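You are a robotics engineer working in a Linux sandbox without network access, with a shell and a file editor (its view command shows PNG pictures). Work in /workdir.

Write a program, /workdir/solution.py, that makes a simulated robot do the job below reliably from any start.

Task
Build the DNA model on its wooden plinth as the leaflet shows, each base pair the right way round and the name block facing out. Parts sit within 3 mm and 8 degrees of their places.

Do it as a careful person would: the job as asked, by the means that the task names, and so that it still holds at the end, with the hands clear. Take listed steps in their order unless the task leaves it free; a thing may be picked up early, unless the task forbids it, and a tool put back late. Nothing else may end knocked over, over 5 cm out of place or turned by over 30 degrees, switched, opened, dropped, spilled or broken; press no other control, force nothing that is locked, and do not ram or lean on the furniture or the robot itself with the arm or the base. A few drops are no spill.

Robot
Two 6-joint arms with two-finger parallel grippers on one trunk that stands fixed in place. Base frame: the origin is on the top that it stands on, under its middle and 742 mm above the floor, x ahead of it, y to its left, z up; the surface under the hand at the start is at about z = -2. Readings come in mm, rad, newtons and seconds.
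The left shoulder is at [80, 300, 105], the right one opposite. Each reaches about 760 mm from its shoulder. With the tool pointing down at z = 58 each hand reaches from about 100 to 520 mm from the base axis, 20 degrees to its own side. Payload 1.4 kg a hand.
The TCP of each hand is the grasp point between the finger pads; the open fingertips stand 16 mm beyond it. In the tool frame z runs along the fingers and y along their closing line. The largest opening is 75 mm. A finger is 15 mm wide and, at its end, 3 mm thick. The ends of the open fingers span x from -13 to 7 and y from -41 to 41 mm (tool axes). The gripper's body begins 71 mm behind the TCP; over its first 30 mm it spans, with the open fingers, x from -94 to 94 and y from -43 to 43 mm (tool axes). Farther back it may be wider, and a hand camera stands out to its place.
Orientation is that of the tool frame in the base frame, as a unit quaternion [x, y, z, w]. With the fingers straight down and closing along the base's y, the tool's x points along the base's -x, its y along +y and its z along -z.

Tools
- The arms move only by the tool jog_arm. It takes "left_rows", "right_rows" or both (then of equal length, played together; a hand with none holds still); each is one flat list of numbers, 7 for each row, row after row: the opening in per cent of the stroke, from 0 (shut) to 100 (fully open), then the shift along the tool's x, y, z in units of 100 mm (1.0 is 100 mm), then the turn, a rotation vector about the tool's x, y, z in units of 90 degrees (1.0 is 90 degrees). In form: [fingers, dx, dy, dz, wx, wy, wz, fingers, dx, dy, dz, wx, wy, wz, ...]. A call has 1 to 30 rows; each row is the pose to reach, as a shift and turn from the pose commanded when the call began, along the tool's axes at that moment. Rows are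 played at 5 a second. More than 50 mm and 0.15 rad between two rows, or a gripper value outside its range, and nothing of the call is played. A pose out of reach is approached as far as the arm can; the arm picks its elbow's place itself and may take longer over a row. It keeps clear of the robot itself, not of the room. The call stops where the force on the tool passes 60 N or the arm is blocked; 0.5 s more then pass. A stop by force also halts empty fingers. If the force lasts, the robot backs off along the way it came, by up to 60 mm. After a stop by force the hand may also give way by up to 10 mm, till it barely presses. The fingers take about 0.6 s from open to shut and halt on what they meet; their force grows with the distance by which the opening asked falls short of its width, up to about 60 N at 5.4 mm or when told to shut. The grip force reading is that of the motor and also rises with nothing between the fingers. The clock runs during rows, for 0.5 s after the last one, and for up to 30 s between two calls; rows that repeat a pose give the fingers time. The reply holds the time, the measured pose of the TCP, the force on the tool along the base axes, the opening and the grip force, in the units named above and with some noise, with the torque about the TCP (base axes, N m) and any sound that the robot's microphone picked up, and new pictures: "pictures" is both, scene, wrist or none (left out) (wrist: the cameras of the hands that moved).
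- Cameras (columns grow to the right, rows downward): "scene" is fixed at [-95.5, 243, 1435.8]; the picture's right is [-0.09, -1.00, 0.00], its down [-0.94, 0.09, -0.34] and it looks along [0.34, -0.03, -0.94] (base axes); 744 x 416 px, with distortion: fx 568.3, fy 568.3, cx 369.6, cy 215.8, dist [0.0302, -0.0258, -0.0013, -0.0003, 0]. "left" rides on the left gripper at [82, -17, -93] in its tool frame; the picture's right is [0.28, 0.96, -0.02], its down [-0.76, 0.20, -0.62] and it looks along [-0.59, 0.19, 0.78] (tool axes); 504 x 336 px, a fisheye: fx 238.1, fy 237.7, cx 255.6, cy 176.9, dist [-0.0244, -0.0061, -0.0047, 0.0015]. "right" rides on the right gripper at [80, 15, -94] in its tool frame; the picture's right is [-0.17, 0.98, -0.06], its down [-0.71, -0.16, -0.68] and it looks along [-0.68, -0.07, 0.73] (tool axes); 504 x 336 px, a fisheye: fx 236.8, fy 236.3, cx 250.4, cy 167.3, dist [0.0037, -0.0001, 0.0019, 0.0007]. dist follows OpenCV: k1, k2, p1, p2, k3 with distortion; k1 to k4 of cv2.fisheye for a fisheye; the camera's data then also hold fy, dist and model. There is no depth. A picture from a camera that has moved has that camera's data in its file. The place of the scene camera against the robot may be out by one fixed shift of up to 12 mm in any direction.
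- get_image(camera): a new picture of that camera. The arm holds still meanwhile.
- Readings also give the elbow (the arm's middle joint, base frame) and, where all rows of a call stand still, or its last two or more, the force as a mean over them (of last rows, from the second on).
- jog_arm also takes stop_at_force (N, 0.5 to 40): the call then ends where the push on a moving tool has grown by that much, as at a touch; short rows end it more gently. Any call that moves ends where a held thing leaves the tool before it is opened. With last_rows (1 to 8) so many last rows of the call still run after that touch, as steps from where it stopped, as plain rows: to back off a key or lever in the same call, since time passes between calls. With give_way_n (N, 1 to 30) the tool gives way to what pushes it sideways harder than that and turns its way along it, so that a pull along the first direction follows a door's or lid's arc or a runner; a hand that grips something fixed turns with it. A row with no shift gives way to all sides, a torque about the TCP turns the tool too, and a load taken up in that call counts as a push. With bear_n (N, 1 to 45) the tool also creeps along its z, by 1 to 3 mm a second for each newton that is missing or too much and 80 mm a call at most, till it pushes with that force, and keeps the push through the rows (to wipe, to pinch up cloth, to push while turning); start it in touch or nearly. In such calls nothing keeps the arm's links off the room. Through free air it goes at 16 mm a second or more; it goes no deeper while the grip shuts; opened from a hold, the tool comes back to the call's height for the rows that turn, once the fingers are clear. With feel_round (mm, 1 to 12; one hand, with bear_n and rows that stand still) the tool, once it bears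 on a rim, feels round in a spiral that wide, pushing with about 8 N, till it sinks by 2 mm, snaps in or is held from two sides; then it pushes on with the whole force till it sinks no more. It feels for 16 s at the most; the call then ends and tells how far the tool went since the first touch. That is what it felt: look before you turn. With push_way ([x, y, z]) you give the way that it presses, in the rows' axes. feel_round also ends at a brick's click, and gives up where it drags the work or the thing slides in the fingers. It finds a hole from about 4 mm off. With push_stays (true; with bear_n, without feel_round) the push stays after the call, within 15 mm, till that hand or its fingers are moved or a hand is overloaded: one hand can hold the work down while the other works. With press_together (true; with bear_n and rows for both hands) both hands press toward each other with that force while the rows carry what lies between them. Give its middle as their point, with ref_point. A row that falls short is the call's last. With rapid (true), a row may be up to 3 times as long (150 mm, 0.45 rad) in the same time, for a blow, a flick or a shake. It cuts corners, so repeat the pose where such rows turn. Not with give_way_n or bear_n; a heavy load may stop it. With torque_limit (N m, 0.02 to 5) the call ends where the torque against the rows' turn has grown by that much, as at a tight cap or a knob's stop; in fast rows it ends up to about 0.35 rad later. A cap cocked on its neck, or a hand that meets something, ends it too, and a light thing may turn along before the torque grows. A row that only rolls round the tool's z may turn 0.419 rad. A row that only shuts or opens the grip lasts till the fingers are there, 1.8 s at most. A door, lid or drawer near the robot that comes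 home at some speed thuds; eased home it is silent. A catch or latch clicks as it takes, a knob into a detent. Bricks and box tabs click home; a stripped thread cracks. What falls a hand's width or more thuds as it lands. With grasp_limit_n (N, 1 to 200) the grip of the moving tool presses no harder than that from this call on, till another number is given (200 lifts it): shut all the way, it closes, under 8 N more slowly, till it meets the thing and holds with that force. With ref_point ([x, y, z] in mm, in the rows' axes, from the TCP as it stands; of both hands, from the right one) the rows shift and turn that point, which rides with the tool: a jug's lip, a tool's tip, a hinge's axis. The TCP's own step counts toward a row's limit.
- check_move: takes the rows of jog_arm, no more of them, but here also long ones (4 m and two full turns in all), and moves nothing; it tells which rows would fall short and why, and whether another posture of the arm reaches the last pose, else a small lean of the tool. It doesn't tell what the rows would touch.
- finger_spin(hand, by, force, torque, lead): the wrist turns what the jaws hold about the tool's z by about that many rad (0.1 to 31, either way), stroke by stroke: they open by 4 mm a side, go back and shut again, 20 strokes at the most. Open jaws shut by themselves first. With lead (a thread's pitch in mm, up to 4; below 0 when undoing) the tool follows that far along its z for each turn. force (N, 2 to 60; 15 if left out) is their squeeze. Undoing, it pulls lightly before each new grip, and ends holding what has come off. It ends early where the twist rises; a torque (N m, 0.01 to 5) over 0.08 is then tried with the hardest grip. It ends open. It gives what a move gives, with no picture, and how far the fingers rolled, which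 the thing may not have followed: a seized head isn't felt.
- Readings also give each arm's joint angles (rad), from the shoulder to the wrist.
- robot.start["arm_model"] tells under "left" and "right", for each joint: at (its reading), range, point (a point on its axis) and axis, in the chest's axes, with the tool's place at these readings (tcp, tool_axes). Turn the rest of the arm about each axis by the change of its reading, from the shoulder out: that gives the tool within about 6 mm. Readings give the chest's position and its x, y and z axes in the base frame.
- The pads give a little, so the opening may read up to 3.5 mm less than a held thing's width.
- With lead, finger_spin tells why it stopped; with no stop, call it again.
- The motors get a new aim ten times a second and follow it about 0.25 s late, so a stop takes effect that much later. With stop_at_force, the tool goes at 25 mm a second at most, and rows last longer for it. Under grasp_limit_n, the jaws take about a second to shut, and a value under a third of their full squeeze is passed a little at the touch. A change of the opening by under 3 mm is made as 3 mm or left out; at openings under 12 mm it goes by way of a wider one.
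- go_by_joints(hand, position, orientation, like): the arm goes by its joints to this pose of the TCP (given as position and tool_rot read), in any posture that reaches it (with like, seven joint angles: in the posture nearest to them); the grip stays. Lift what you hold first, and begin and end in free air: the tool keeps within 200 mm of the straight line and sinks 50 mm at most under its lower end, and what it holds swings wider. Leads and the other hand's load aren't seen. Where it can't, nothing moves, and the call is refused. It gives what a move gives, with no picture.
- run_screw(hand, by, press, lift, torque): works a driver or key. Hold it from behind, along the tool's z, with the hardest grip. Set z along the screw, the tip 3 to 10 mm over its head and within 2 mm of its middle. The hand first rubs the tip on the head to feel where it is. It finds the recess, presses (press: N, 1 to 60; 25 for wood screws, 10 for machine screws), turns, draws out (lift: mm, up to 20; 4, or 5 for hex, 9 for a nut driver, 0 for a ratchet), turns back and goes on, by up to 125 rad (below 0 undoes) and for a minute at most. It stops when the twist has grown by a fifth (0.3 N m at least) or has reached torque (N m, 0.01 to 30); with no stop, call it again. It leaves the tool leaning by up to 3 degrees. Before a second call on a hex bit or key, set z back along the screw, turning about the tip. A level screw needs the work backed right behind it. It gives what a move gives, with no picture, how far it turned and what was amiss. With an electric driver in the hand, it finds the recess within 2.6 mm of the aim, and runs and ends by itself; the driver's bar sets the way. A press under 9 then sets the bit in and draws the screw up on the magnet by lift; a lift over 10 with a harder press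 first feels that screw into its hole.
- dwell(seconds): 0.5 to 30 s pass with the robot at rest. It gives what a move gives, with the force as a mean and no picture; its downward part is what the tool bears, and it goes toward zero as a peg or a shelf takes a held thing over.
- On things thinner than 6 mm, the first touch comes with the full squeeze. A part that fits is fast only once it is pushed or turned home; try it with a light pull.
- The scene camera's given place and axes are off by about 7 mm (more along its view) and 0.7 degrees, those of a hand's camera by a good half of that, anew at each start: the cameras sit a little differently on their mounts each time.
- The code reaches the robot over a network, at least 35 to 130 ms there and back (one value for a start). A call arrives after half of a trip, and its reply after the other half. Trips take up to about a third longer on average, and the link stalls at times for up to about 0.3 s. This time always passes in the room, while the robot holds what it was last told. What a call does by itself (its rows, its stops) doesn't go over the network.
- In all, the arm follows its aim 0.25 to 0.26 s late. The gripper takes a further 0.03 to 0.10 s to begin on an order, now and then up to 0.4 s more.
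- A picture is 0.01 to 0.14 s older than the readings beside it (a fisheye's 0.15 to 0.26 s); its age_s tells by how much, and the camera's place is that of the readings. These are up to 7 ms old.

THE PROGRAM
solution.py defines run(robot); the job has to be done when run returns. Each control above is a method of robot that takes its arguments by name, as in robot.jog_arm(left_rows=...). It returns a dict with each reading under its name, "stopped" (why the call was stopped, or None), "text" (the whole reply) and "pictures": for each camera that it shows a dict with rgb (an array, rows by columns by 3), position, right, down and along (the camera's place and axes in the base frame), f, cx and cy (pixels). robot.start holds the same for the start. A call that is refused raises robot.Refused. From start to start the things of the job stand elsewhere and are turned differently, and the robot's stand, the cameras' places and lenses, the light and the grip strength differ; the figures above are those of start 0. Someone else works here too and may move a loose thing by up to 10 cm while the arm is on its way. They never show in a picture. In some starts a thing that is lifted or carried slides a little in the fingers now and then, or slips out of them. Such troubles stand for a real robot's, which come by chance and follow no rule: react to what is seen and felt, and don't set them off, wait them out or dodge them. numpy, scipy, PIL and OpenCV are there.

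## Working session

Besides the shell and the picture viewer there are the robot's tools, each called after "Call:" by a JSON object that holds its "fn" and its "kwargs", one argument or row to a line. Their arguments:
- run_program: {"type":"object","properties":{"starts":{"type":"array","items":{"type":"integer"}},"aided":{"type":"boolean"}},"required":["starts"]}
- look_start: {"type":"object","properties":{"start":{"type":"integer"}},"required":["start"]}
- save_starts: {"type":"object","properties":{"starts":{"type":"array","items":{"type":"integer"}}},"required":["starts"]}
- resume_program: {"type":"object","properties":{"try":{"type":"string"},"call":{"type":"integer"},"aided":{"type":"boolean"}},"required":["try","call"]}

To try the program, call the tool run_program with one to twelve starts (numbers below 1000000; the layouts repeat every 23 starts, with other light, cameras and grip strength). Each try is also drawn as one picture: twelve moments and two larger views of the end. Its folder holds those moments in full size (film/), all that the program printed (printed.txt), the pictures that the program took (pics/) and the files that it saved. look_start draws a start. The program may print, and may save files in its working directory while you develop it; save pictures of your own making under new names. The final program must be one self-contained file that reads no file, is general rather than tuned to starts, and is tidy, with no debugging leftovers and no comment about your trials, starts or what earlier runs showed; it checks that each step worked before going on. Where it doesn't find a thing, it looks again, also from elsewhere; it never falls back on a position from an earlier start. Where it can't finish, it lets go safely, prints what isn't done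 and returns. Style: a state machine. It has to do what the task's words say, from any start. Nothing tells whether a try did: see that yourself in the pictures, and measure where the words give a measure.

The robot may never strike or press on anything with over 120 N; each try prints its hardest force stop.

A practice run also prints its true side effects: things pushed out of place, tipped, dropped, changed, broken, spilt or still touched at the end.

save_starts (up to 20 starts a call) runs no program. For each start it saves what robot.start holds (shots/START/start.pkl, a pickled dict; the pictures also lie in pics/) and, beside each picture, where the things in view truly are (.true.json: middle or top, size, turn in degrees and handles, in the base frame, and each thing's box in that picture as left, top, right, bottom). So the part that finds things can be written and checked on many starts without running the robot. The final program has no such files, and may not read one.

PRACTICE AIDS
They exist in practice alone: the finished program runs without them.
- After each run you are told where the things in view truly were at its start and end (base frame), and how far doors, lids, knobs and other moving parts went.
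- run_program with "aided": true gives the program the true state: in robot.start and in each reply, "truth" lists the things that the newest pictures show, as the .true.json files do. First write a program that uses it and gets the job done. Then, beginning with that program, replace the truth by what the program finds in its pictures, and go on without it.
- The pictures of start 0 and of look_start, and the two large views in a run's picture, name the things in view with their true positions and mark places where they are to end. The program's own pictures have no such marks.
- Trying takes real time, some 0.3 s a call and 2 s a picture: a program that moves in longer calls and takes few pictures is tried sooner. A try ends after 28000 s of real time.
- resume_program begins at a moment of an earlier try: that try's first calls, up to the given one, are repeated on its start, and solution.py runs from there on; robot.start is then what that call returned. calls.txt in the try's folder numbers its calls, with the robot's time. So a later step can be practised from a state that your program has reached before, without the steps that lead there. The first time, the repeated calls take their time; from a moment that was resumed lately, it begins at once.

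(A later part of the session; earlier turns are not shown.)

View /workdir/view/a.png

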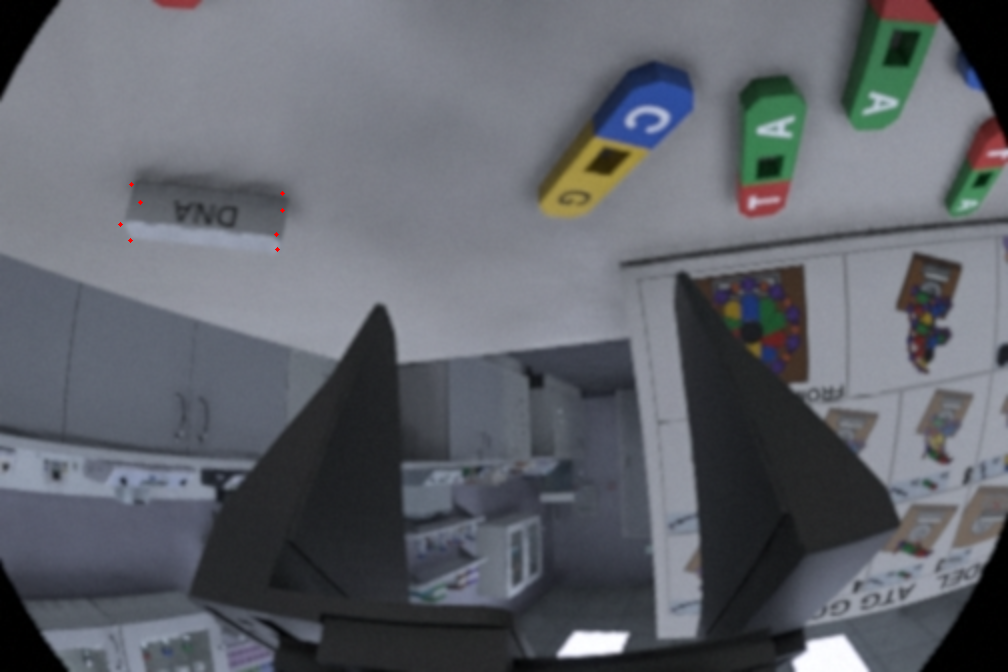

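View /workdir/view/b.png

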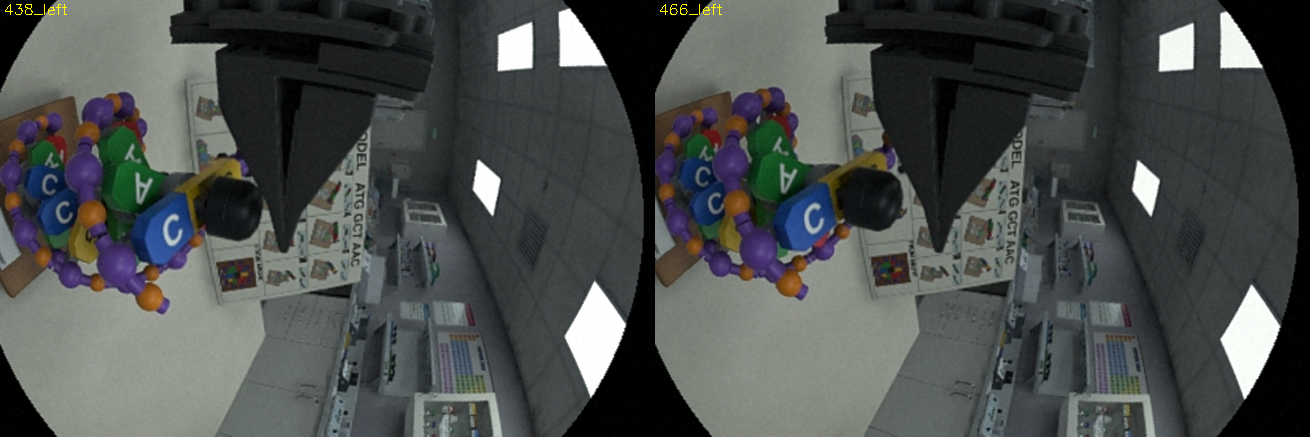

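```bash
cd /workdir && ls && wc -l src/*
```

```text
dev
pics
runs
shots
solution.py
src
start0
view
   114 src/a_geometry.py
   154 src/b_solids.py
   117 src/c_kit.py
   240 src/d_view.py
    74 src/f_kinematics.py
   110 src/g_arm.py
   353 src/h_world.py
   382 src/i_look.py
   194 src/j_leaflet.py
   169 src/k_room.py
   303 src/l_plan.py
   211 src/m_skills.py
   551 src/n_machine.py
  2972 total
```

```bash
cd /workdir && cat src/d_view.py && cat /tmp/t5.py
```

```text
# ---------------------------------------------------------------------------
# Pictures, and fitting the models' edges to them
# ---------------------------------------------------------------------------


class Picture:
    """One hand-camera picture with its fisheye lens, balanced on the table's white."""

    def __init__(self, data):
        self.focal = np.array([data["f"], data.get("fy", data["f"])])
        self.centre = np.array([data["cx"], data["cy"]])
        self.distortion = np.asarray(data["dist"], float)
        self.raw = np.asarray(data["rgb"], np.float32)
        self.size = np.array(self.raw.shape[1::-1])
        u, _, vt = np.linalg.svd(np.c_[data["right"], data["down"], data["along"]])
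        self.read_pose = pose(u @ vt, data["position"])
        self.rgb = None

    def _bent(self, angle):
        return angle * np.polyval(np.r_[self.distortion[::-1], 1.0], angle ** 2)

    def pixels(self, points):
        r = np.maximum(np.hypot(points[..., 0], points[..., 1]), 1e-9)
        stretch = self._bent(np.arctan2(r, points[..., 2]).clip(0, 1.5)) / r
        return points[..., :2] * stretch[..., None] * self.focal + self.centre

    def rays(self, pixels):
        flat = (np.asarray(pixels, float) - self.centre) / self.focal
        grid = np.linspace(0, 1.5, 400)
        angle = np.interp(np.linalg.norm(flat, axis=-1), self._bent(grid), grid)[..., None]
        return np.concatenate([unit(flat) * np.sin(angle), np.cos(angle)], axis=-1)

    def inside(self, pixels, margin=4):
        """Whether pixels lie within the frame and within the lens's round field."""
        framed = ((pixels >= margin) & (pixels <= self.size - 1 - margin)).all(-1)
        return framed & (np.linalg.norm(pixels - self.centre, axis=-1) < 0.49 * self.size[0] - margin)

    def sample(self, pixels):
        grid = pixels.astype(np.float32)
        return cv2.remap(self.rgb, grid[..., 0], grid[..., 1], cv2.INTER_CUBIC,
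                         borderMode=cv2.BORDER_REPLICATE)

    def balance(self, camera, white):
        """Takes the bright, colourless stretch of the near table as white, if it shows."""
        pixels = np.mgrid[0:self.size[0]:6, 0:self.size[1]:6].reshape(2, -1).T
        steep = (self.rays(pixels) @ camera[2, :3] < -0.45) & self.inside(pixels)
        colours = self.raw[pixels[steep, 1], pixels[steep, 0]]
        colours = colours[colours.min(1) > 0.62 * colours.max(1)]
        if len(colours) > 20:
            low, high = np.percentile(colours.sum(1), (72, 96))
            bright = colours[(colours.sum(1) >= low) & (colours.sum(1) <= high)]
            white = np.maximum(np.median(bright, axis=0), 20.0)
        self.rgb = self.raw / white.astype(np.float32)
        return white

    def materials(self, scene, step):
        """What a scene would show at every step-th pixel."""
        grid = np.indices(self.size // step).T * step + (step - 1) / 2
        shown = trace(scene, self.rays(grid.reshape(-1, 2)))[3].reshape(grid.shape[:2])
        return np.where(self.inside(grid), shown, UNKNOWN)


def colour_masks(rgb):
    """For each material, the pixels that could show it."""
    hue, saturation, value = cv2.split(cv2.cvtColor(cv2.GaussianBlur(rgb, (0, 0), 0.7), cv2.COLOR_RGB2HSV))
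    coloured = (saturation > 0.3) & (saturation * value > 0.09)
    hues = {RED: (335, 372), ORANGE: (0, 34), YELLOW: (32, 72), GREEN: (85, 170), BLUE: (200, 243),
            PURPLE: (240, 300)}
    masks = {material: coloured & ((hue - low) % 360 < high - low) for material, (low, high) in hues.items()}
    masks[WOOD] = (saturation > 0.18) & (saturation * value > 0.07) & (np.abs(hue - 25) < 21)
    smooth = cv2.GaussianBlur(value, (0, 0), 1.0)
    around = cv2.morphologyEx(smooth, cv2.MORPH_CLOSE, np.ones((61, 61), np.uint8))
    masks[STEEL] = ~coloured
    bluish = (saturation > 0.06) & (np.abs(hue - 215) < 45)
    masks[GREY] = (~coloured & (value > 0.2 * around)) * (0.5 * (value < 0.8 * around) + 0.5 * bluish)
    masks[TABLE] = ~coloured & (smooth > 0.7 * around) & (smooth > 0.5)
    masks[BLACK] = ~coloured & (value < 0.42 * around) & (around > 0.55)
    return masks


def trace(scene, rays):
    """What rays from the camera meet in a scene of (shape, pose in the camera, size) entries."""
    depth, entry = np.full(len(rays), np.inf), np.full(len(rays), -1)
    solid, material = np.full(len(rays), -1), np.full(len(rays), TABLE)
    normal = np.zeros((len(rays), 3))
    for number, (shape, T, size) in enumerate(scene):
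        near = np.flatnonzero(T[:3, 3] @ T[:3, 3] - (rays @ T[:3, 3]) ** 2 < (shape.reach * size) ** 2)
        if not len(near):
            continue
        ray, far, which, facing = shape.cast(inverse(T)[:3, 3] / size, rays[near] @ T[:3, :3])
        nearer = far * size < depth[near[ray]]
        ray = near[ray[nearer]]
        depth[ray], entry[ray], solid[ray] = far[nearer] * size, number, which[nearer]
        material[ray], normal[ray] = shape.material[which[nearer]], facing[nearer] @ T[:3, :3].T
    return depth, entry, solid, material, normal


class Outline:
    """The edge points of one scene entry that should show, and the colour step across each."""

    def __init__(self, picture, scene, number, up, least_step=0.2):
        shape, T, size = scene[number]
        points, ways, solids = shape.contour(inverse(T)[:3, 3] / size)
        seen = apply(T, points * size)
        pixels = picture.pixels(seen)
        framed = np.flatnonzero(picture.inside(pixels))
        cells = np.floor(pixels[framed] / 2.0) @ (1, 1000) + solids[framed] * 1e6
        keep = framed[np.unique(cells, return_index=True)[1]]
        points, seen, pixels, solids = points[keep], seen[keep], pixels[keep], solids[keep]
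        across = unit(picture.pixels(seen + 0.1 * ways[keep] @ T[:3, :3].T) - pixels)[:, ::-1] * (1, -1)
        probes = pixels + np.array([0.0, -0.4, 0.4, -2.0, 2.0])[:, None, None] * across
        depth, entry, solid, material, normal = (
            a.reshape(5, len(points), *a.shape[1:])
            for a in trace(scene, picture.rays(probes.reshape(-1, 2))))
        far, upward = np.linalg.norm(seen, axis=1), normal @ up
        # The upright faces of the plinth's steel fittings mirror its wood.
        material[(material == STEEL) & (upward < 0.3)] = WOOD
        shade = np.where(entry < 0, 1.0, 0.62 + 0.38 * upward.clip(-0.3))
        colour = PAINT[material] * shade[..., None]
        step, wide_step = colour[2] - colour[1], colour[4] - colour[3]
        # Of two pale faces either may look lighter; only grey plastic is never lighter than the table.
        pale = (np.isin(material, (WHITE, TABLE, STEEL, GREY)).all(0)
                & ((entry[1] != entry[2]) | ((normal[1] * normal[2]).sum(1) < 0.8)))
        either_way = pale & (material == WHITE).any(0)
        step[either_way] = wide_step[either_way] = 0.35
        good = ((depth[0] > far - 1.5) & (depth[1:3].min(0) > far - 8.0)
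                & ((entry[1:3] == number) & (solid[1:3] == solids)).any(0)
                & (material != UNKNOWN).all(0) & (material[1:3] == material[3:5]).all(0)
                & (np.linalg.norm([step, wide_step], axis=2) > least_step).all(0))
        self.points, self.across, self.step = points[good] * size, across[good], wide_step[good]
        self.pale, self.either_way = pale[good], either_way[good]
        self.pixels_per_mm = picture.focal[0] / far[good]
        # To a level view, tops show the room's sheen rather than their own colour.
        glancing = ((entry >= 0) & (upward > 0.98))[1:3].any(0) & (seen @ up > -0.3 * far)
        self.trust = (np.select([pale, material[1] == material[2]], [0.4, 0.25], 1.0) * (1 - 0.7 * glancing))[good]
        self.solids = solids[good]  # DEBUG

    def _probe(self):
        """Weights that turn a colour difference into a share of the expected step."""
        probe = self.step - 0.6 * self.step.mean(1, keepdims=True)
        return probe / (probe * self.step).sum(1, keepdims=True)

    def hunt(self, picture, T, covariance):
        """The twist, of many drawn from the covariance, that lays most points on their edges."""
        chance = np.random.default_rng(0)
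        some = chance.permutation(len(self.points))[:80]
        points, across, probe = self.points[some], self.across[some], self._probe()[some]
        best = mean = np.zeros(6)
        for reach in (3.5, 3.0, 2.5, 2.0, 1.5):
            twists = np.vstack([best, chance.multivariate_normal(mean, covariance, 300)])
            turns = Rotation.from_rotvec(twists[:, 3:]).as_matrix()
            pixels = picture.pixels(apply(T, points @ turns.transpose(0, 2, 1) + twists[:, None, :3]))
            step = picture.sample(pixels + reach * across) - picture.sample(pixels - reach * across)
            step = (step * probe).sum(2)
            score = np.where(self.either_way[some], np.abs(step), step).clip(0, 0.6) @ self.trust[some]
            elite = twists[np.argsort(-score)[:20]]
            best, mean, covariance = elite[0], elite[:8].mean(0), np.cov(elite.T) + 0.05 * covariance
        return best

    def search(self, picture, T, span):
        """Where each edge point shows within span pixels, and how clearly, from 0 to 1."""
        pixels = picture.pixels(apply(T, self.points))
        offsets = np.arange(-span - 3.5, span + 3.51, 0.5)
        line = pixels[:, None] + offsets[:, None] * self.across[:, None]
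        stretch = np.where(self.pale, 2.0, 0.6) * self.pixels_per_mm
        along = self.across[:, None, ::-1] * (1, -1) * stretch.clip(0.8)[:, None, None]
        colours = np.mean([picture.sample(line + share * along) for share in np.linspace(-1, 1, 5)], axis=0)
        profile = np.einsum("nkc,nc->nk", colours, self._probe())
        slope = (profile[:, 4:] - profile[:, :-4] + profile[:, 3:-1] - profile[:, 1:-3]) / 3
        slope[self.either_way] = np.abs(slope[self.either_way])
        # A faint edge stands out from the soft shadows around it by being sharp.
        slope[self.pale] = 2.5 * white_tophat(slope[self.pale], size=(1, 13))
        peak, before, after = slope[:, 5:-5], slope[:, 4:-6], slope[:, 6:-4]
        offsets = offsets[7:-7]
        score = np.minimum(peak, 0.4) * (1 - 0.5 * (offsets / (span + 0.5)) ** 2)
        score = np.where((peak >= before) & (peak > after), score, 0.0)
        rows, best = np.arange(len(pixels)), score.argmax(1)
        peak, before, after = peak[rows, best], before[rows, best], after[rows, best]
        fine = 0.25 * (after - before) / np.maximum(2 * peak - before - after, 1e-6)
        clarity = (score[rows, best] > 0) * (peak > 0.09) * np.minimum(peak / 0.2, 1.0)
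        return pixels + (offsets[best] + fine.clip(-0.5, 0.5))[:, None] * self.across, clarity

    def misfit(self, picture, T, targets):
        """Each point's distance from its edge in pixels, and its slope by a twist of the body."""
        seen = apply(T, self.points)
        nudged = picture.pixels(seen + 0.01 * np.vstack([np.zeros(3), T[:3, :3].T])[:, None])
        off = ((nudged - targets) * self.across).sum(2)
        slope = (off[1:] - off[0]).T / 0.01
        return off[0], np.hstack([slope, np.cross(self.points, slope)])


class Fit:
    """A body's pose in the camera, fitted to the picture from a guess with a known covariance."""

    EDGE_NOISE = 0.35
    FEWEST_POINTS = 14

    def __init__(self, picture, scene, number, up, covariance, hunt=False):
        scene = list(scene)
        shape, guess, self.size = scene[number]
        self.pose, self.quality, self.count = guess, 0.0, 0
        stiffness = np.linalg.inv(covariance)
        for spans in ((), (3, 2), (2,)) if hunt else ((4, 3, 2), (2,)):
            scene[number] = (shape, self.pose, self.size)
            self.outline = outline = Outline(picture, scene, number, up)
            if len(outline.points) < self.FEWEST_POINTS:
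                return
            if not spans:
                self.pose = guess @ from_twist(outline.hunt(picture, guess, covariance))
            for span in spans:
                targets, clarity = outline.search(picture, self.pose, span)
                for width in (0.6 * span, 0.3 * span):
                    off, slope = outline.misfit(picture, self.pose, targets)
                    weight = clarity * outline.trust / (1 + (off / width) ** 2) ** 2 / width ** 2
                    drift = to_twist(inverse(guess) @ self.pose)
                    twist = np.linalg.solve((slope.T * weight) @ slope + stiffness,
                                            -(slope.T * weight) @ off - stiffness @ drift)
                    self.pose = self.pose @ from_twist(twist)
        off, slope = outline.misfit(picture, self.pose, targets)
        weight = clarity * outline.trust / (1 + (off / 0.6) ** 2) ** 2
        # Neighbouring points share their errors, so many of them count for only a few.
        weight /= self.EDGE_NOISE ** 2 * max(1.0, weight.sum() / 25)
        self.information, self.pull = (slope.T * weight) @ slope, -(slope.T * weight) @ off
        self.covariance = np.linalg.inv(self.information + stiffness)
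        self.matched = (clarity > 0) & (np.abs(off) < 0.7 + 0.3 * outline.pixels_per_mm)
        self.count = len(off)
        self.quality = self.matched @ outline.trust / outline.trust.sum()

    def merit(self):
        return (self.quality - 0.6) * self.count

    def turned(self, yaw):
        """The same fit for a body that looks alike after this turn about its z."""
        twin, change = copy.copy(self), adjoint(turn(z=yaw))
        twin.pose, twin.pull = self.pose @ turn(z=yaw), change.T @ self.pull
        twin.information = change.T @ self.information @ change
        twin.covariance = change.T @ self.covariance @ change
        return twin


exec(open('/workdir/dev/cur.py').read())
B=BUILDER=opened('052_start327',11); blk=B.world.loose(BLOCK)[0]; print(blk.pose()[:3,3],yaw_of(blk.pose())/DEG)
look=feed(B,11,True); f=look.misfits.get(blk) or look.fits.get(blk); print(f.quality,f.count,(look.camera()@f.pose)[:3,3],look.camera()[:3,3],[ (b.kind.name,round(x.quality,2),x.count) for b,x in look.fits.items()])
B.world.parts.append(blk) if blk not in B.world.parts else 0
im=cv2.imread('runs/052_start327/pics/015_right.png'); im=cv2.resize(im,None,fx=2,fy=2)
for p in look.picture.pixels(apply(inverse(look.camera())@blk.pose(),BLOCK.shape.corners*B.world.size)): cv2.circle(im,tuple((2*p).astype(int).tolist()),2,(0,0,255),-1)
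cv2.imwrite('view/a.png',im)
```

```bash
cd /workdir && cat src/i_look.py
```

```text
# ---------------------------------------------------------------------------
# Bringing the belief up to date with a picture
# ---------------------------------------------------------------------------


class Match:
    """A fit, taken for a known part.

    shift: how far the fit lies from where the part was expected.
    surprise: how unlikely that is; the farther off, the sooner it may be a neighbour that looks the same.
    """

    def __init__(self, look, part, fit):
        T, jacobian = look.expect(part, fit.size)
        yaw = yaw_of(inverse(T) @ fit.pose)
        self.part, self.fit = part, fit.turned(wrap(yaw, part.kind.symmetry) - yaw)
        drift, self.shift = to_twist(inverse(T) @ self.fit.pose), (self.fit.pose - T)[:3, 3]
        covariance = jacobian @ look.belief.covariance @ jacobian.T + self.fit.covariance
        self.surprise = drift @ np.linalg.solve(covariance, drift) + self.shift @ self.shift / 9 ** 2


class Look:
    """Fits what is known to one picture, finds what is new in it and drops what has gone."""

    FARTHEST = 520.0

    def __init__(self, world, hand, data):
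        self.world, self.hand, self.belief = world, hand, world.belief
        self.picture = Picture(data)
        hand.white = self.picture.balance(hand.camera.pose(), hand.white)
        self.masks = colour_masks(self.picture.rgb)
        self.fits, self.misfits = {}, {}
        if hand.fingers[0].sightings < 5 and hand.arm.gap > FULL_GAP - 1:
            self.track_fingers()
        if world.handled in world.loose(CAP) and world.handled.parent is world.table:
            if world.is_astray(world.handled) or not world.handled.top_known:
                self.follow_cap(world.handled)
            if not world.handled.top_known:
                self.find_lie(world.handled)
        self.track_parts(3.0)
        if self.is_bewildered():
            self.belief.loosen(hand.jaws, 5 * hand.WOBBLE)
            self.track_parts(12.0)
        self.discover(PLINTH)
        self.link_up()
        world.drop_doubles()
        if world.sought:
            self.discount_known_colours()
        for kind in KINDS[1:]:
            self.discover(kind)
        self.track_parts(8.0)
        for part in [part for part in self.misfits if part in world.parts and self.is_gone(part)]:
            world.lose(part)
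        for part in world.parts:
            if part in self.fits and part.parent is world.table and part.kind in PAIRS and not part.top_known:
                self.find_top(part)
        self.read, self.seen_scene = hand.arm.read, self.scene()[1]

    def camera(self):
        """Where the picture was taken from, by all that is known now."""
        return self.hand.chain(self.read)[0] @ self.hand.camera.local

    def sample(self, places, grounds=(TABLE,)):
        """How well each of a grid of places is seen against one of these grounds, and its colour."""
        materials = self.picture.materials(self.seen_scene, 4)
        free = sum(cv2.erode(np.float32(materials == ground), np.ones((3, 3), np.uint8)) for ground in grounds)
        seen = apply(inverse(self.camera()), places).astype(np.float32)
        pixels = self.picture.pixels(seen).astype(np.float32)
        weight = cv2.remap(free, pixels / 4 - 0.5, None, cv2.INTER_NEAREST)
        return weight * np.minimum(1.0, 400 / np.linalg.norm(seen, axis=-1)) ** 2, self.picture.sample(pixels)

    def size_of(self, body):
        return 1.0 if body in self.hand.fingers else self.world.size

    def scene(self):
        """The bodies that may show, and their entries for tracing."""
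        back = inverse(self.hand.camera.pose())
        bodies = self.hand.fingers + self.world.parts
        return bodies, [(body.shape, back @ body.pose(), self.size_of(body)) for body in bodies]

    def expect(self, body, size, local=np.eye(4)):
        """The pose in the camera at which a model of that size covers the body, and its Jacobian."""
        place = body.pose() @ local
        T = inverse(self.hand.camera.pose()) @ place
        jacobian = adjoint(inverse(place)) @ (body.jacobian() - self.hand.camera.jacobian())
        if body not in self.hand.fingers:
            T[:3, 3] *= size / self.world.size
            jacobian[:3] *= size / self.world.size
            jacobian[:3, self.world.scale.slot[0]] = -T[:3, 3] @ T[:3, :3] / self.world.size
        return T, jacobian

    def doubt(self, body, local=np.eye(4)):
        T, jacobian = self.expect(body, self.size_of(body), local)
        return T, jacobian @ self.belief.covariance @ jacobian.T

    def blur(self, T, covariance):
        """By how many pixels a body's expected place in the picture may be off."""
        sight = unit(T[:3, 3] @ T[:3, :3])
        across = np.trace(covariance[:3, :3]) - sight @ covariance[:3, :3] @ sight
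        mm = np.sqrt(across / 2 + 600 * np.trace(covariance[3:, 3:]))
        return mm * self.picture.focal[0] / np.linalg.norm(T[:3, 3])

    def take(self, body, fit):
        self.belief.absorb(lambda: self.expect(body, fit.size), fit.pose, fit.information, fit.pull)
        self.fits[body] = fit
        body.sightings += 1

    def track_fingers(self):
        """Learns where the camera sits from both fingers at once: only their spacing tells their distance."""
        fingers, scene, up = self.hand.fingers, self.scene()[1], self.hand.camera.pose()[2, :3]
        fits = [Fit(self.picture, scene, number, up, self.doubt(finger)[1], hunt=not finger.sightings)
                for number, finger in enumerate(fingers)]
        if min(fit.quality for fit in fits) > 0.7:
            for finger, fit in zip(fingers, fits):
                self.take(finger, fit)

    def track(self, body):
        T, covariance = self.doubt(body)
        bodies, scene = self.scene()
        setting = self.picture, scene, bodies.index(body), self.hand.camera.pose()[2, :3]
        fit = Fit(*setting, covariance, hunt=self.blur(T, covariance) > 2.0)
        pale, held = body.shape is BLOCK.shape, body is self.world.load_of(self.hand)
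        # The held block hardly shows against its frame, whose edges could pass for a slide in the fingers.
        least, least_slid = (0.33, 0.80) if pale and held else (0.45, 0.45) if pale or held else (0.58, 0.58)
        if body is self.world.handled:
            leeway = self.world.leeway(body, 3, 5)
            slid = Fit(*setting, covariance + leeway, hunt=True)
            if slid.quality > max(fit.quality + 0.08, least_slid):
                DEBUG("slid", body.kind.name, fit.quality, slid.quality, to_twist(inverse(T) @ slid.pose))
                self.belief.widen(body, leeway)
                fit, covariance = slid, covariance + leeway
        drift = to_twist(inverse(T) @ fit.pose)
        if fit.quality >= least and drift @ np.linalg.solve(covariance, drift) < 40:
            self.take(body, fit)
        else:
            self.misfits[body] = fit

    def is_in_view(self, part):
        seen = apply(inverse(self.hand.camera.pose()), part.pose()[:3, 3])
        return (part.parent is not self.world.other(self.hand).jaws and np.linalg.norm(seen) < self.FARTHEST
                and self.picture.inside(self.picture.pixels(seen), -20))

    def track_parts(self, most_blur):
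        eye = self.hand.camera.pose()[:3, 3]
        for part in sorted(self.world.parts, key=lambda p: np.linalg.norm(p.pose()[:3, 3] - eye)):
            if (part not in self.fits and self.is_in_view(part)
                    and (part is self.world.handled or self.blur(*self.doubt(part)) < most_blur)):
                self.track(part)

    def evidence(self, part):
        """How much of the picture speaks for the part being where it is believed, less what speaks against."""
        fit = self.fits.get(part) or self.misfits.get(part)
        return (fit.quality - 0.45) * fit.count if fit else 0.0

    def is_bewildered(self):
        """Whether so little fits that it is the hand which is not where it is believed to be."""
        fitting, unfitting = (sum(fit.count for body, fit in fits.items() if body.parent is not self.hand.jaws)
                              for fits in (self.fits, self.misfits))
        return unfitting > 100 + 2 * fitting

    def backdrop(self, kind=None):
        """The scene's entries that can be relied on while looking for a part of this kind."""
        def is_sure(body):
            if kind is PLINTH and body.parent is self.world.plinth:
                body = body.parent
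            return body in self.fits or body.parent is not self.world.table

        return [entry for body, entry in zip(*self.scene()) if is_sure(body)]

    def shown(self, part, points):
        """The pixels of points of a part, and whether the part should show there."""
        bodies, scene = self.scene()
        seen = apply(scene[bodies.index(part)][1], points * self.world.size)
        pixels = self.picture.pixels(seen)
        return pixels, self.picture.inside(pixels) & (trace(scene, unit(seen))[1] == bodies.index(part))

    def is_gone(self, part):
        """Whether bare table shows where a loose part should be."""
        if part in self.fits or part.parent is not self.world.table or part.kind is PLINTH:
            return False
        if part.kind is BLOCK:
            return self.misfits[part].count > 110 and self.misfits[part].quality < 0.3
        pixels, shown = self.shown(part, part.shape.spots)
        column, row = pixels[shown].round().astype(int).T
        return shown.mean() > 0.5 and self.masks[TABLE][row, column].mean() > 0.65

    def find_top(self, pair):
        """Tells a pair's top, where that shows plainly, by the white letter on its shorter base."""
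        eye = apply(inverse(pair.pose()), self.hand.camera.pose()[:3, 3])
        patch = np.mgrid[-33:-20, -6:7, 0:1].reshape(3, -1).T + UP * PAIR_HEIGHT * (eye[2] > 0)
        pixels, shown = self.shown(pair, patch)
        contrast = self.picture.sample(pixels[None])[0, :, 0 if pair.kind is PAIR_GC else 2].std()
        lettered, blank = contrast > 0.12, contrast < 0.06 and np.linalg.norm(eye) < 340
        if shown.all() and abs(unit(eye)[2]) > 0.45 and (lettered or blank):
            pair.top_known = True
            if lettered != (eye[2] > 0):
                DEBUG("face down", contrast, eye)
                self.world.turn_over(pair, turn(x=np.pi))

    def follow_cap(self, cap):
        """Keeps up with a cap that may be rolling, by the nearest black patch."""
        eye, middle = self.hand.camera.pose()[:3, 3], apply(cap.pose(), UP * CAP_MIDDLE)
        rolls = [eye + ray * (middle - eye)[2] / ray[2] - middle for _, ray in self.patches(CAP, self.world.floor)]
        roll = min(rolls, key=np.linalg.norm, default=np.zeros(3))
        if 4 < np.linalg.norm(roll) < 90:
            cap.put(self.world.table, shift(*roll) @ cap.local, spread(2, 2))

    def find_lie(self, cap):
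        """Lays the cap the way that matches its outlines best; one outline alone also fits its mirror image."""
        world, camera, scene, fits = self.world, self.hand.camera.pose(), self.backdrop(), []
        anchor = UP * CAP_MIDDLE * world.size
        ray = unit(apply(cap.pose(), anchor) - camera[:3, 3])
        for level in (world.floor, world.floor + PLINTH_TOP * world.size):
            for guess in self.resting(CAP, CAP_LIES, anchor, ray, level):
                axes = adjoint(inverse(guess) @ shift(*apply(guess, anchor)))
                fits.append(Fit(self.picture, scene + [(CAP.shape, inverse(camera) @ guess, world.size)], len(scene),
                                camera[2, :3], axes * spread((4, 4, 1), (2, 2, 8)) ** 2 @ axes.T, hunt=True))
        cap.outlines.append([max(fit.merit(), 0.0) for fit in fits])
        cap.top_known = len(cap.outlines) % 3 == 0
        best = fits[np.sum(cap.outlines, axis=0).argmax()]
        DEBUG("lie", fits.index(best), best.quality, np.round(cap.outlines[-1]).astype(int).tolist())
        local = inverse(world.table.pose()) @ camera @ best.pose
        if best.merit() > 0 and best is fits[0]:
            cap.put(world.table, shift(*local[:2, 3]), spread((2, 2, 0.1), 0.1))
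        elif best.merit() > 0:
            cap.put(world.table, local, spread(2, 2))

    def discount_known_colours(self):
        """Makes a colour count for little wherever a known body would show it."""
        painted = PAINT[self.picture.materials(self.backdrop(), 3)].astype(np.float32)
        for material, mask in colour_masks(cv2.resize(painted, tuple(self.picture.size))).items():
            if material != TABLE:
                known = cv2.dilate(mask.astype(np.uint8), np.ones((5, 5), np.uint8))
                self.masks[material] = self.masks[material] * (1 - 0.7 * known)

    def agreement(self, shape, places, swell=1.0):
        """For each pose, the share of the shape's spots that the picture shows in their colour."""
        spots = (shape.spots + (swell - 1) * (shape.spots - shape.spots.mean(0))) * self.world.size
        pixels = self.picture.pixels(apply(inverse(self.hand.camera.pose()) @ places, spots))
        column, row = pixels.round().astype(int).clip(0, self.picture.size - 1).transpose(2, 0, 1)
        framed = self.picture.inside(pixels, 0)
        shares = [np.where(framed, self.masks[material][row, column], 0.3)[:, shape.spot_materials == material].mean(1)
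                  for material in np.unique(shape.spot_materials)]
        return np.mean(shares, axis=0)

    def patches(self, kind, level):
        """For each patch of colour that no known body explains: which point of a part it would be, and its ray."""
        for material, anchor, least_area, most_area in kind.patches:
            mask = cv2.morphologyEx(self.masks[material].astype(np.uint8), cv2.MORPH_OPEN,
                                    np.ones((3, 3), np.uint8))
            _, numbers, stats, middles = cv2.connectedComponentsWithStats(mask)
            for number in 1 + np.argsort(-stats[1:, cv2.CC_STAT_AREA]):
                camera, size = self.hand.camera.pose(), self.world.size
                ray = camera[:3, :3] @ self.picture.rays(middles[number])
                far = (level + anchor[2] * size - camera[2, 3]) / ray[2]
                area = stats[number, cv2.CC_STAT_AREA] * (far / self.picture.focal[0]) ** 2
                place = (camera[:3, 3] + far * ray)[:2]
                borne = level < self.world.floor + PLINTH_TOP or np.linalg.norm(place - self.world.peak()[:2]) < 90
                if not (0 < far < self.FARTHEST and ray[2] < -0.3 and least_area < area < most_area
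                        and borne and self.world.is_open([place])[0]):
                    continue
                pixels = np.argwhere(numbers == number)[:, ::-1]
                behind = trace(self.backdrop(kind), self.picture.rays(pixels[::1 + len(pixels) // 40]))[3]
                explained = np.isin(behind, (material, FINGER)) if self.may_be_astray(kind) else behind != TABLE
                if explained.mean() <= 0.4:
                    yield np.multiply(anchor, size), ray

    def may_be_astray(self, kind):
        return kind in self.world.sought and kind is not PLINTH

    def resting(self, kind, turns, anchor, ray, levels):
        """The poses of a part that is turned so, rests on these levels and has its anchor on the ray."""
        eye, beads = self.hand.camera.pose()[:3, 3], kind.shape.beads(6) * self.world.size
        heights = levels - (turns[:, 2] @ (beads[:, :3] - anchor).T - beads[:, 3]).min(1)
        return poses(turns, eye + np.outer((heights - eye[2]) / ray[2], ray) - turns @ anchor)

    def fit_standing(self, kind, anchor, ray):
        options = self.resting(kind, about(2, np.arange(0, 360, 4) * DEG), anchor, ray, self.world.floor)
        shares = self.agreement(kind.shape, options)
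        if shares.max() <= 0.4:
            return None
        guess = options[sum(np.roll(shares, k) for k in range(-2, 3)).argmax()]
        fit = self.fit_plinth(guess) if kind is PLINTH else self.fit_new(kind, guess, 3, 0.1 if kind is CAP else 4)
        return fit if fit and fit.quality >= 0.8 and fit.count >= (120 if kind is PLINTH else 20) else None

    def fit_tumbled(self, kind, anchor, ray, level):
        """Tries a part in all attitudes: first its colours, for each roll about its length, then its edges."""
        chance, guesses = np.random.default_rng(0), []
        for roll in np.arange(-45, 91 if kind in PAIRS else 271, 45) * DEG:
            tries = chance.normal((0, 0, roll, 0), (9, 0.45, 0.2, 14), (1500, 4))
            for reach in (1.0, 0.6, 0.3, 0.0):
                turns = about(2, tries[:, 0]) @ about(1, tries[:, 1]) @ about(0, tries[:, 2])
                options = self.resting(kind, turns, anchor, ray, level + np.abs(tries[:, 3]))
                options[:, :3, 3] += chance.normal(0, 1.5, (len(tries), 3))
                shares = self.agreement(kind.shape, options) - 0.4 * self.agreement(kind.shape, options, 1.3)
                tries = np.repeat(tries[np.argsort(-shares)[:12]], 25, axis=0)
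                tries += reach * chance.normal(0, (0.06, 0.12, 0.15, 5), tries.shape)
            guesses.append((shares.max(), options[shares.argmax()]))
        guesses = sorted(guesses, key=lambda guess: -guess[0])[:4]
        return max((self.fit_freely(kind, guess) for share, guess in guesses if share > 0.35),
                   key=Fit.merit, default=None)

    def fit_freely(self, kind, guess):
        camera, scene, fits = self.hand.camera.pose(), self.backdrop(kind), []
        T = inverse(camera) @ guess
        for leeway in (1.0, 0.5):
            sight = np.r_[unit(T[:3, 3] @ T[:3, :3]), 0, 0, 0]
            loose = leeway ** 2 * (np.diag(spread(2, (12, 5, 5)) ** 2) + np.outer(sight, sight) * 8 ** 2)
            fits.append(Fit(self.picture, scene + [(kind.shape, T, self.world.size)], len(scene),
                            camera[2, :3], loose, hunt=True))
            T = fits[-1].pose
        return max(fits, key=Fit.merit)

    def fit_new(self, kind, guess, mm, degrees):
        T, covariance = self.doubt(self.world.table, inverse(self.world.table.pose()) @ guess)
        sight = unit(T[:3, 3] @ T[:3, :3])
        loose = np.diag(spread((mm, mm, 0.3), (0.2, 0.2, degrees)) ** 2)
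        loose[3:5, 3:5] += covariance[3:5, 3:5]
        loose[:3, :3] += np.outer(sight, sight) * covariance[2, 2] / sight[2] ** 2
        riders = [part for part in self.world.parts if kind is PLINTH and part.parent is self.world.plinth]
        scene = self.backdrop(kind) + [(part.shape, T @ part.local, self.world.size) for part in riders]
        return Fit(self.picture, scene + [(kind.shape, T, self.world.size)], len(scene),
                   self.hand.camera.pose()[2, :3], loose, hunt=True)

    def fit_plinth(self, guess):
        """Finds the square slab, then its quarter turn; None where the picture does not tell that."""
        for leeway in ((14, 8), (1, 1)):
            fits = [self.fit_new(PLINTH, guess @ turn(z=k * np.pi / 2), *leeway) for k in range(4)]
            slab = self.hand.camera.pose() @ max(fits, key=lambda fit: fit.quality).pose
            guess = shift(*slab[:3, 3]) @ turn(z=yaw_of(slab))
        fits = [fit for fit in fits if fit.merit() > max(map(Fit.merit, fits)) - 20]
        if self.world.plinth:
            believed = self.doubt(self.world.plinth)[0]
            return min(fits, key=lambda fit: abs(yaw_of(inverse(believed) @ fit.pose)))
        return fits[0] if len(fits) == 1 else None

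    def link_up(self):
        """Finds the parts whose places in the picture are vague, first by the match that most others agree with."""
        vague = [part.kind for part in self.world.parts if self.is_in_view(part) and self.blur(*self.doubt(part)) > 3]
        fits = [(kind, self.fit_standing(kind, *patch)) for kind in KINDS[1:] if kind in vague
                for patch in self.patches(kind, self.world.floor)]
        while True:
            choices = [[Match(self, part, fit) for part in self.world.loose(kind)] for kind, fit in fits if fit]
            matches = [match for choice in choices for match in choice
                       if match.surprise < 80 and match.part not in self.fits
                       and not any(rival.surprise < 40 and rival.part in self.fits for rival in choice)]
            shifts = np.reshape([match.shift for match in matches], (-1, 3))
            merits = 5 * np.exp(-(cdist(shifts, shifts) / 12) ** 2).sum(1) - [match.surprise for match in matches]
            if not (merits > -30).any():
                return
            self.take(matches[merits.argmax()].part, matches[merits.argmax()].fit)

    def discover(self, kind):
        """Finds parts that stand on the table; one that is missed may also lie tumbled, even on the model."""
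        floor, top = self.world.floor, self.world.peak()[2] - RISE
        for level in (floor, top) if self.may_be_astray(kind) and top > floor else (floor,):
            for anchor, ray in self.patches(kind, level):
                fit = self.fit_standing(kind, anchor, ray)
                tumbled = self.may_be_astray(kind) and self.fit_tumbled(kind, anchor, ray, level)
                if tumbled and tumbled.count > 50 and tumbled.quality > (fit.quality + 0.06 if fit else 0.75):
                    self.admit(kind, tumbled, astray=True)
                elif fit:
                    self.admit(kind, fit)

    def admit(self, kind, fit, astray=False):
        """Takes a fit for the known part that it matches, or else for a new one."""
        matches = sorted((Match(self, part, fit) for part in self.world.loose(kind)), key=lambda each: each.surprise)
        if matches and matches[0].surprise < 40:
            if matches[0].part not in self.fits:
                self.take(matches[0].part, matches[0].fit)
            return
        for part in [match.part for match in matches if np.linalg.norm(match.shift) < 25]:
            if part in self.fits:
                return
            if kind is not PLINTH:
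                self.world.lose(part)
        self.take(self.world.add(kind, self.hand.camera.pose() @ fit.pose, astray), fit)
        if kind is PLINTH:
            # One view, maybe of a corner only, is too little to build on.
            self.belief.loosen(self.world.plinth, NUDGED)
```

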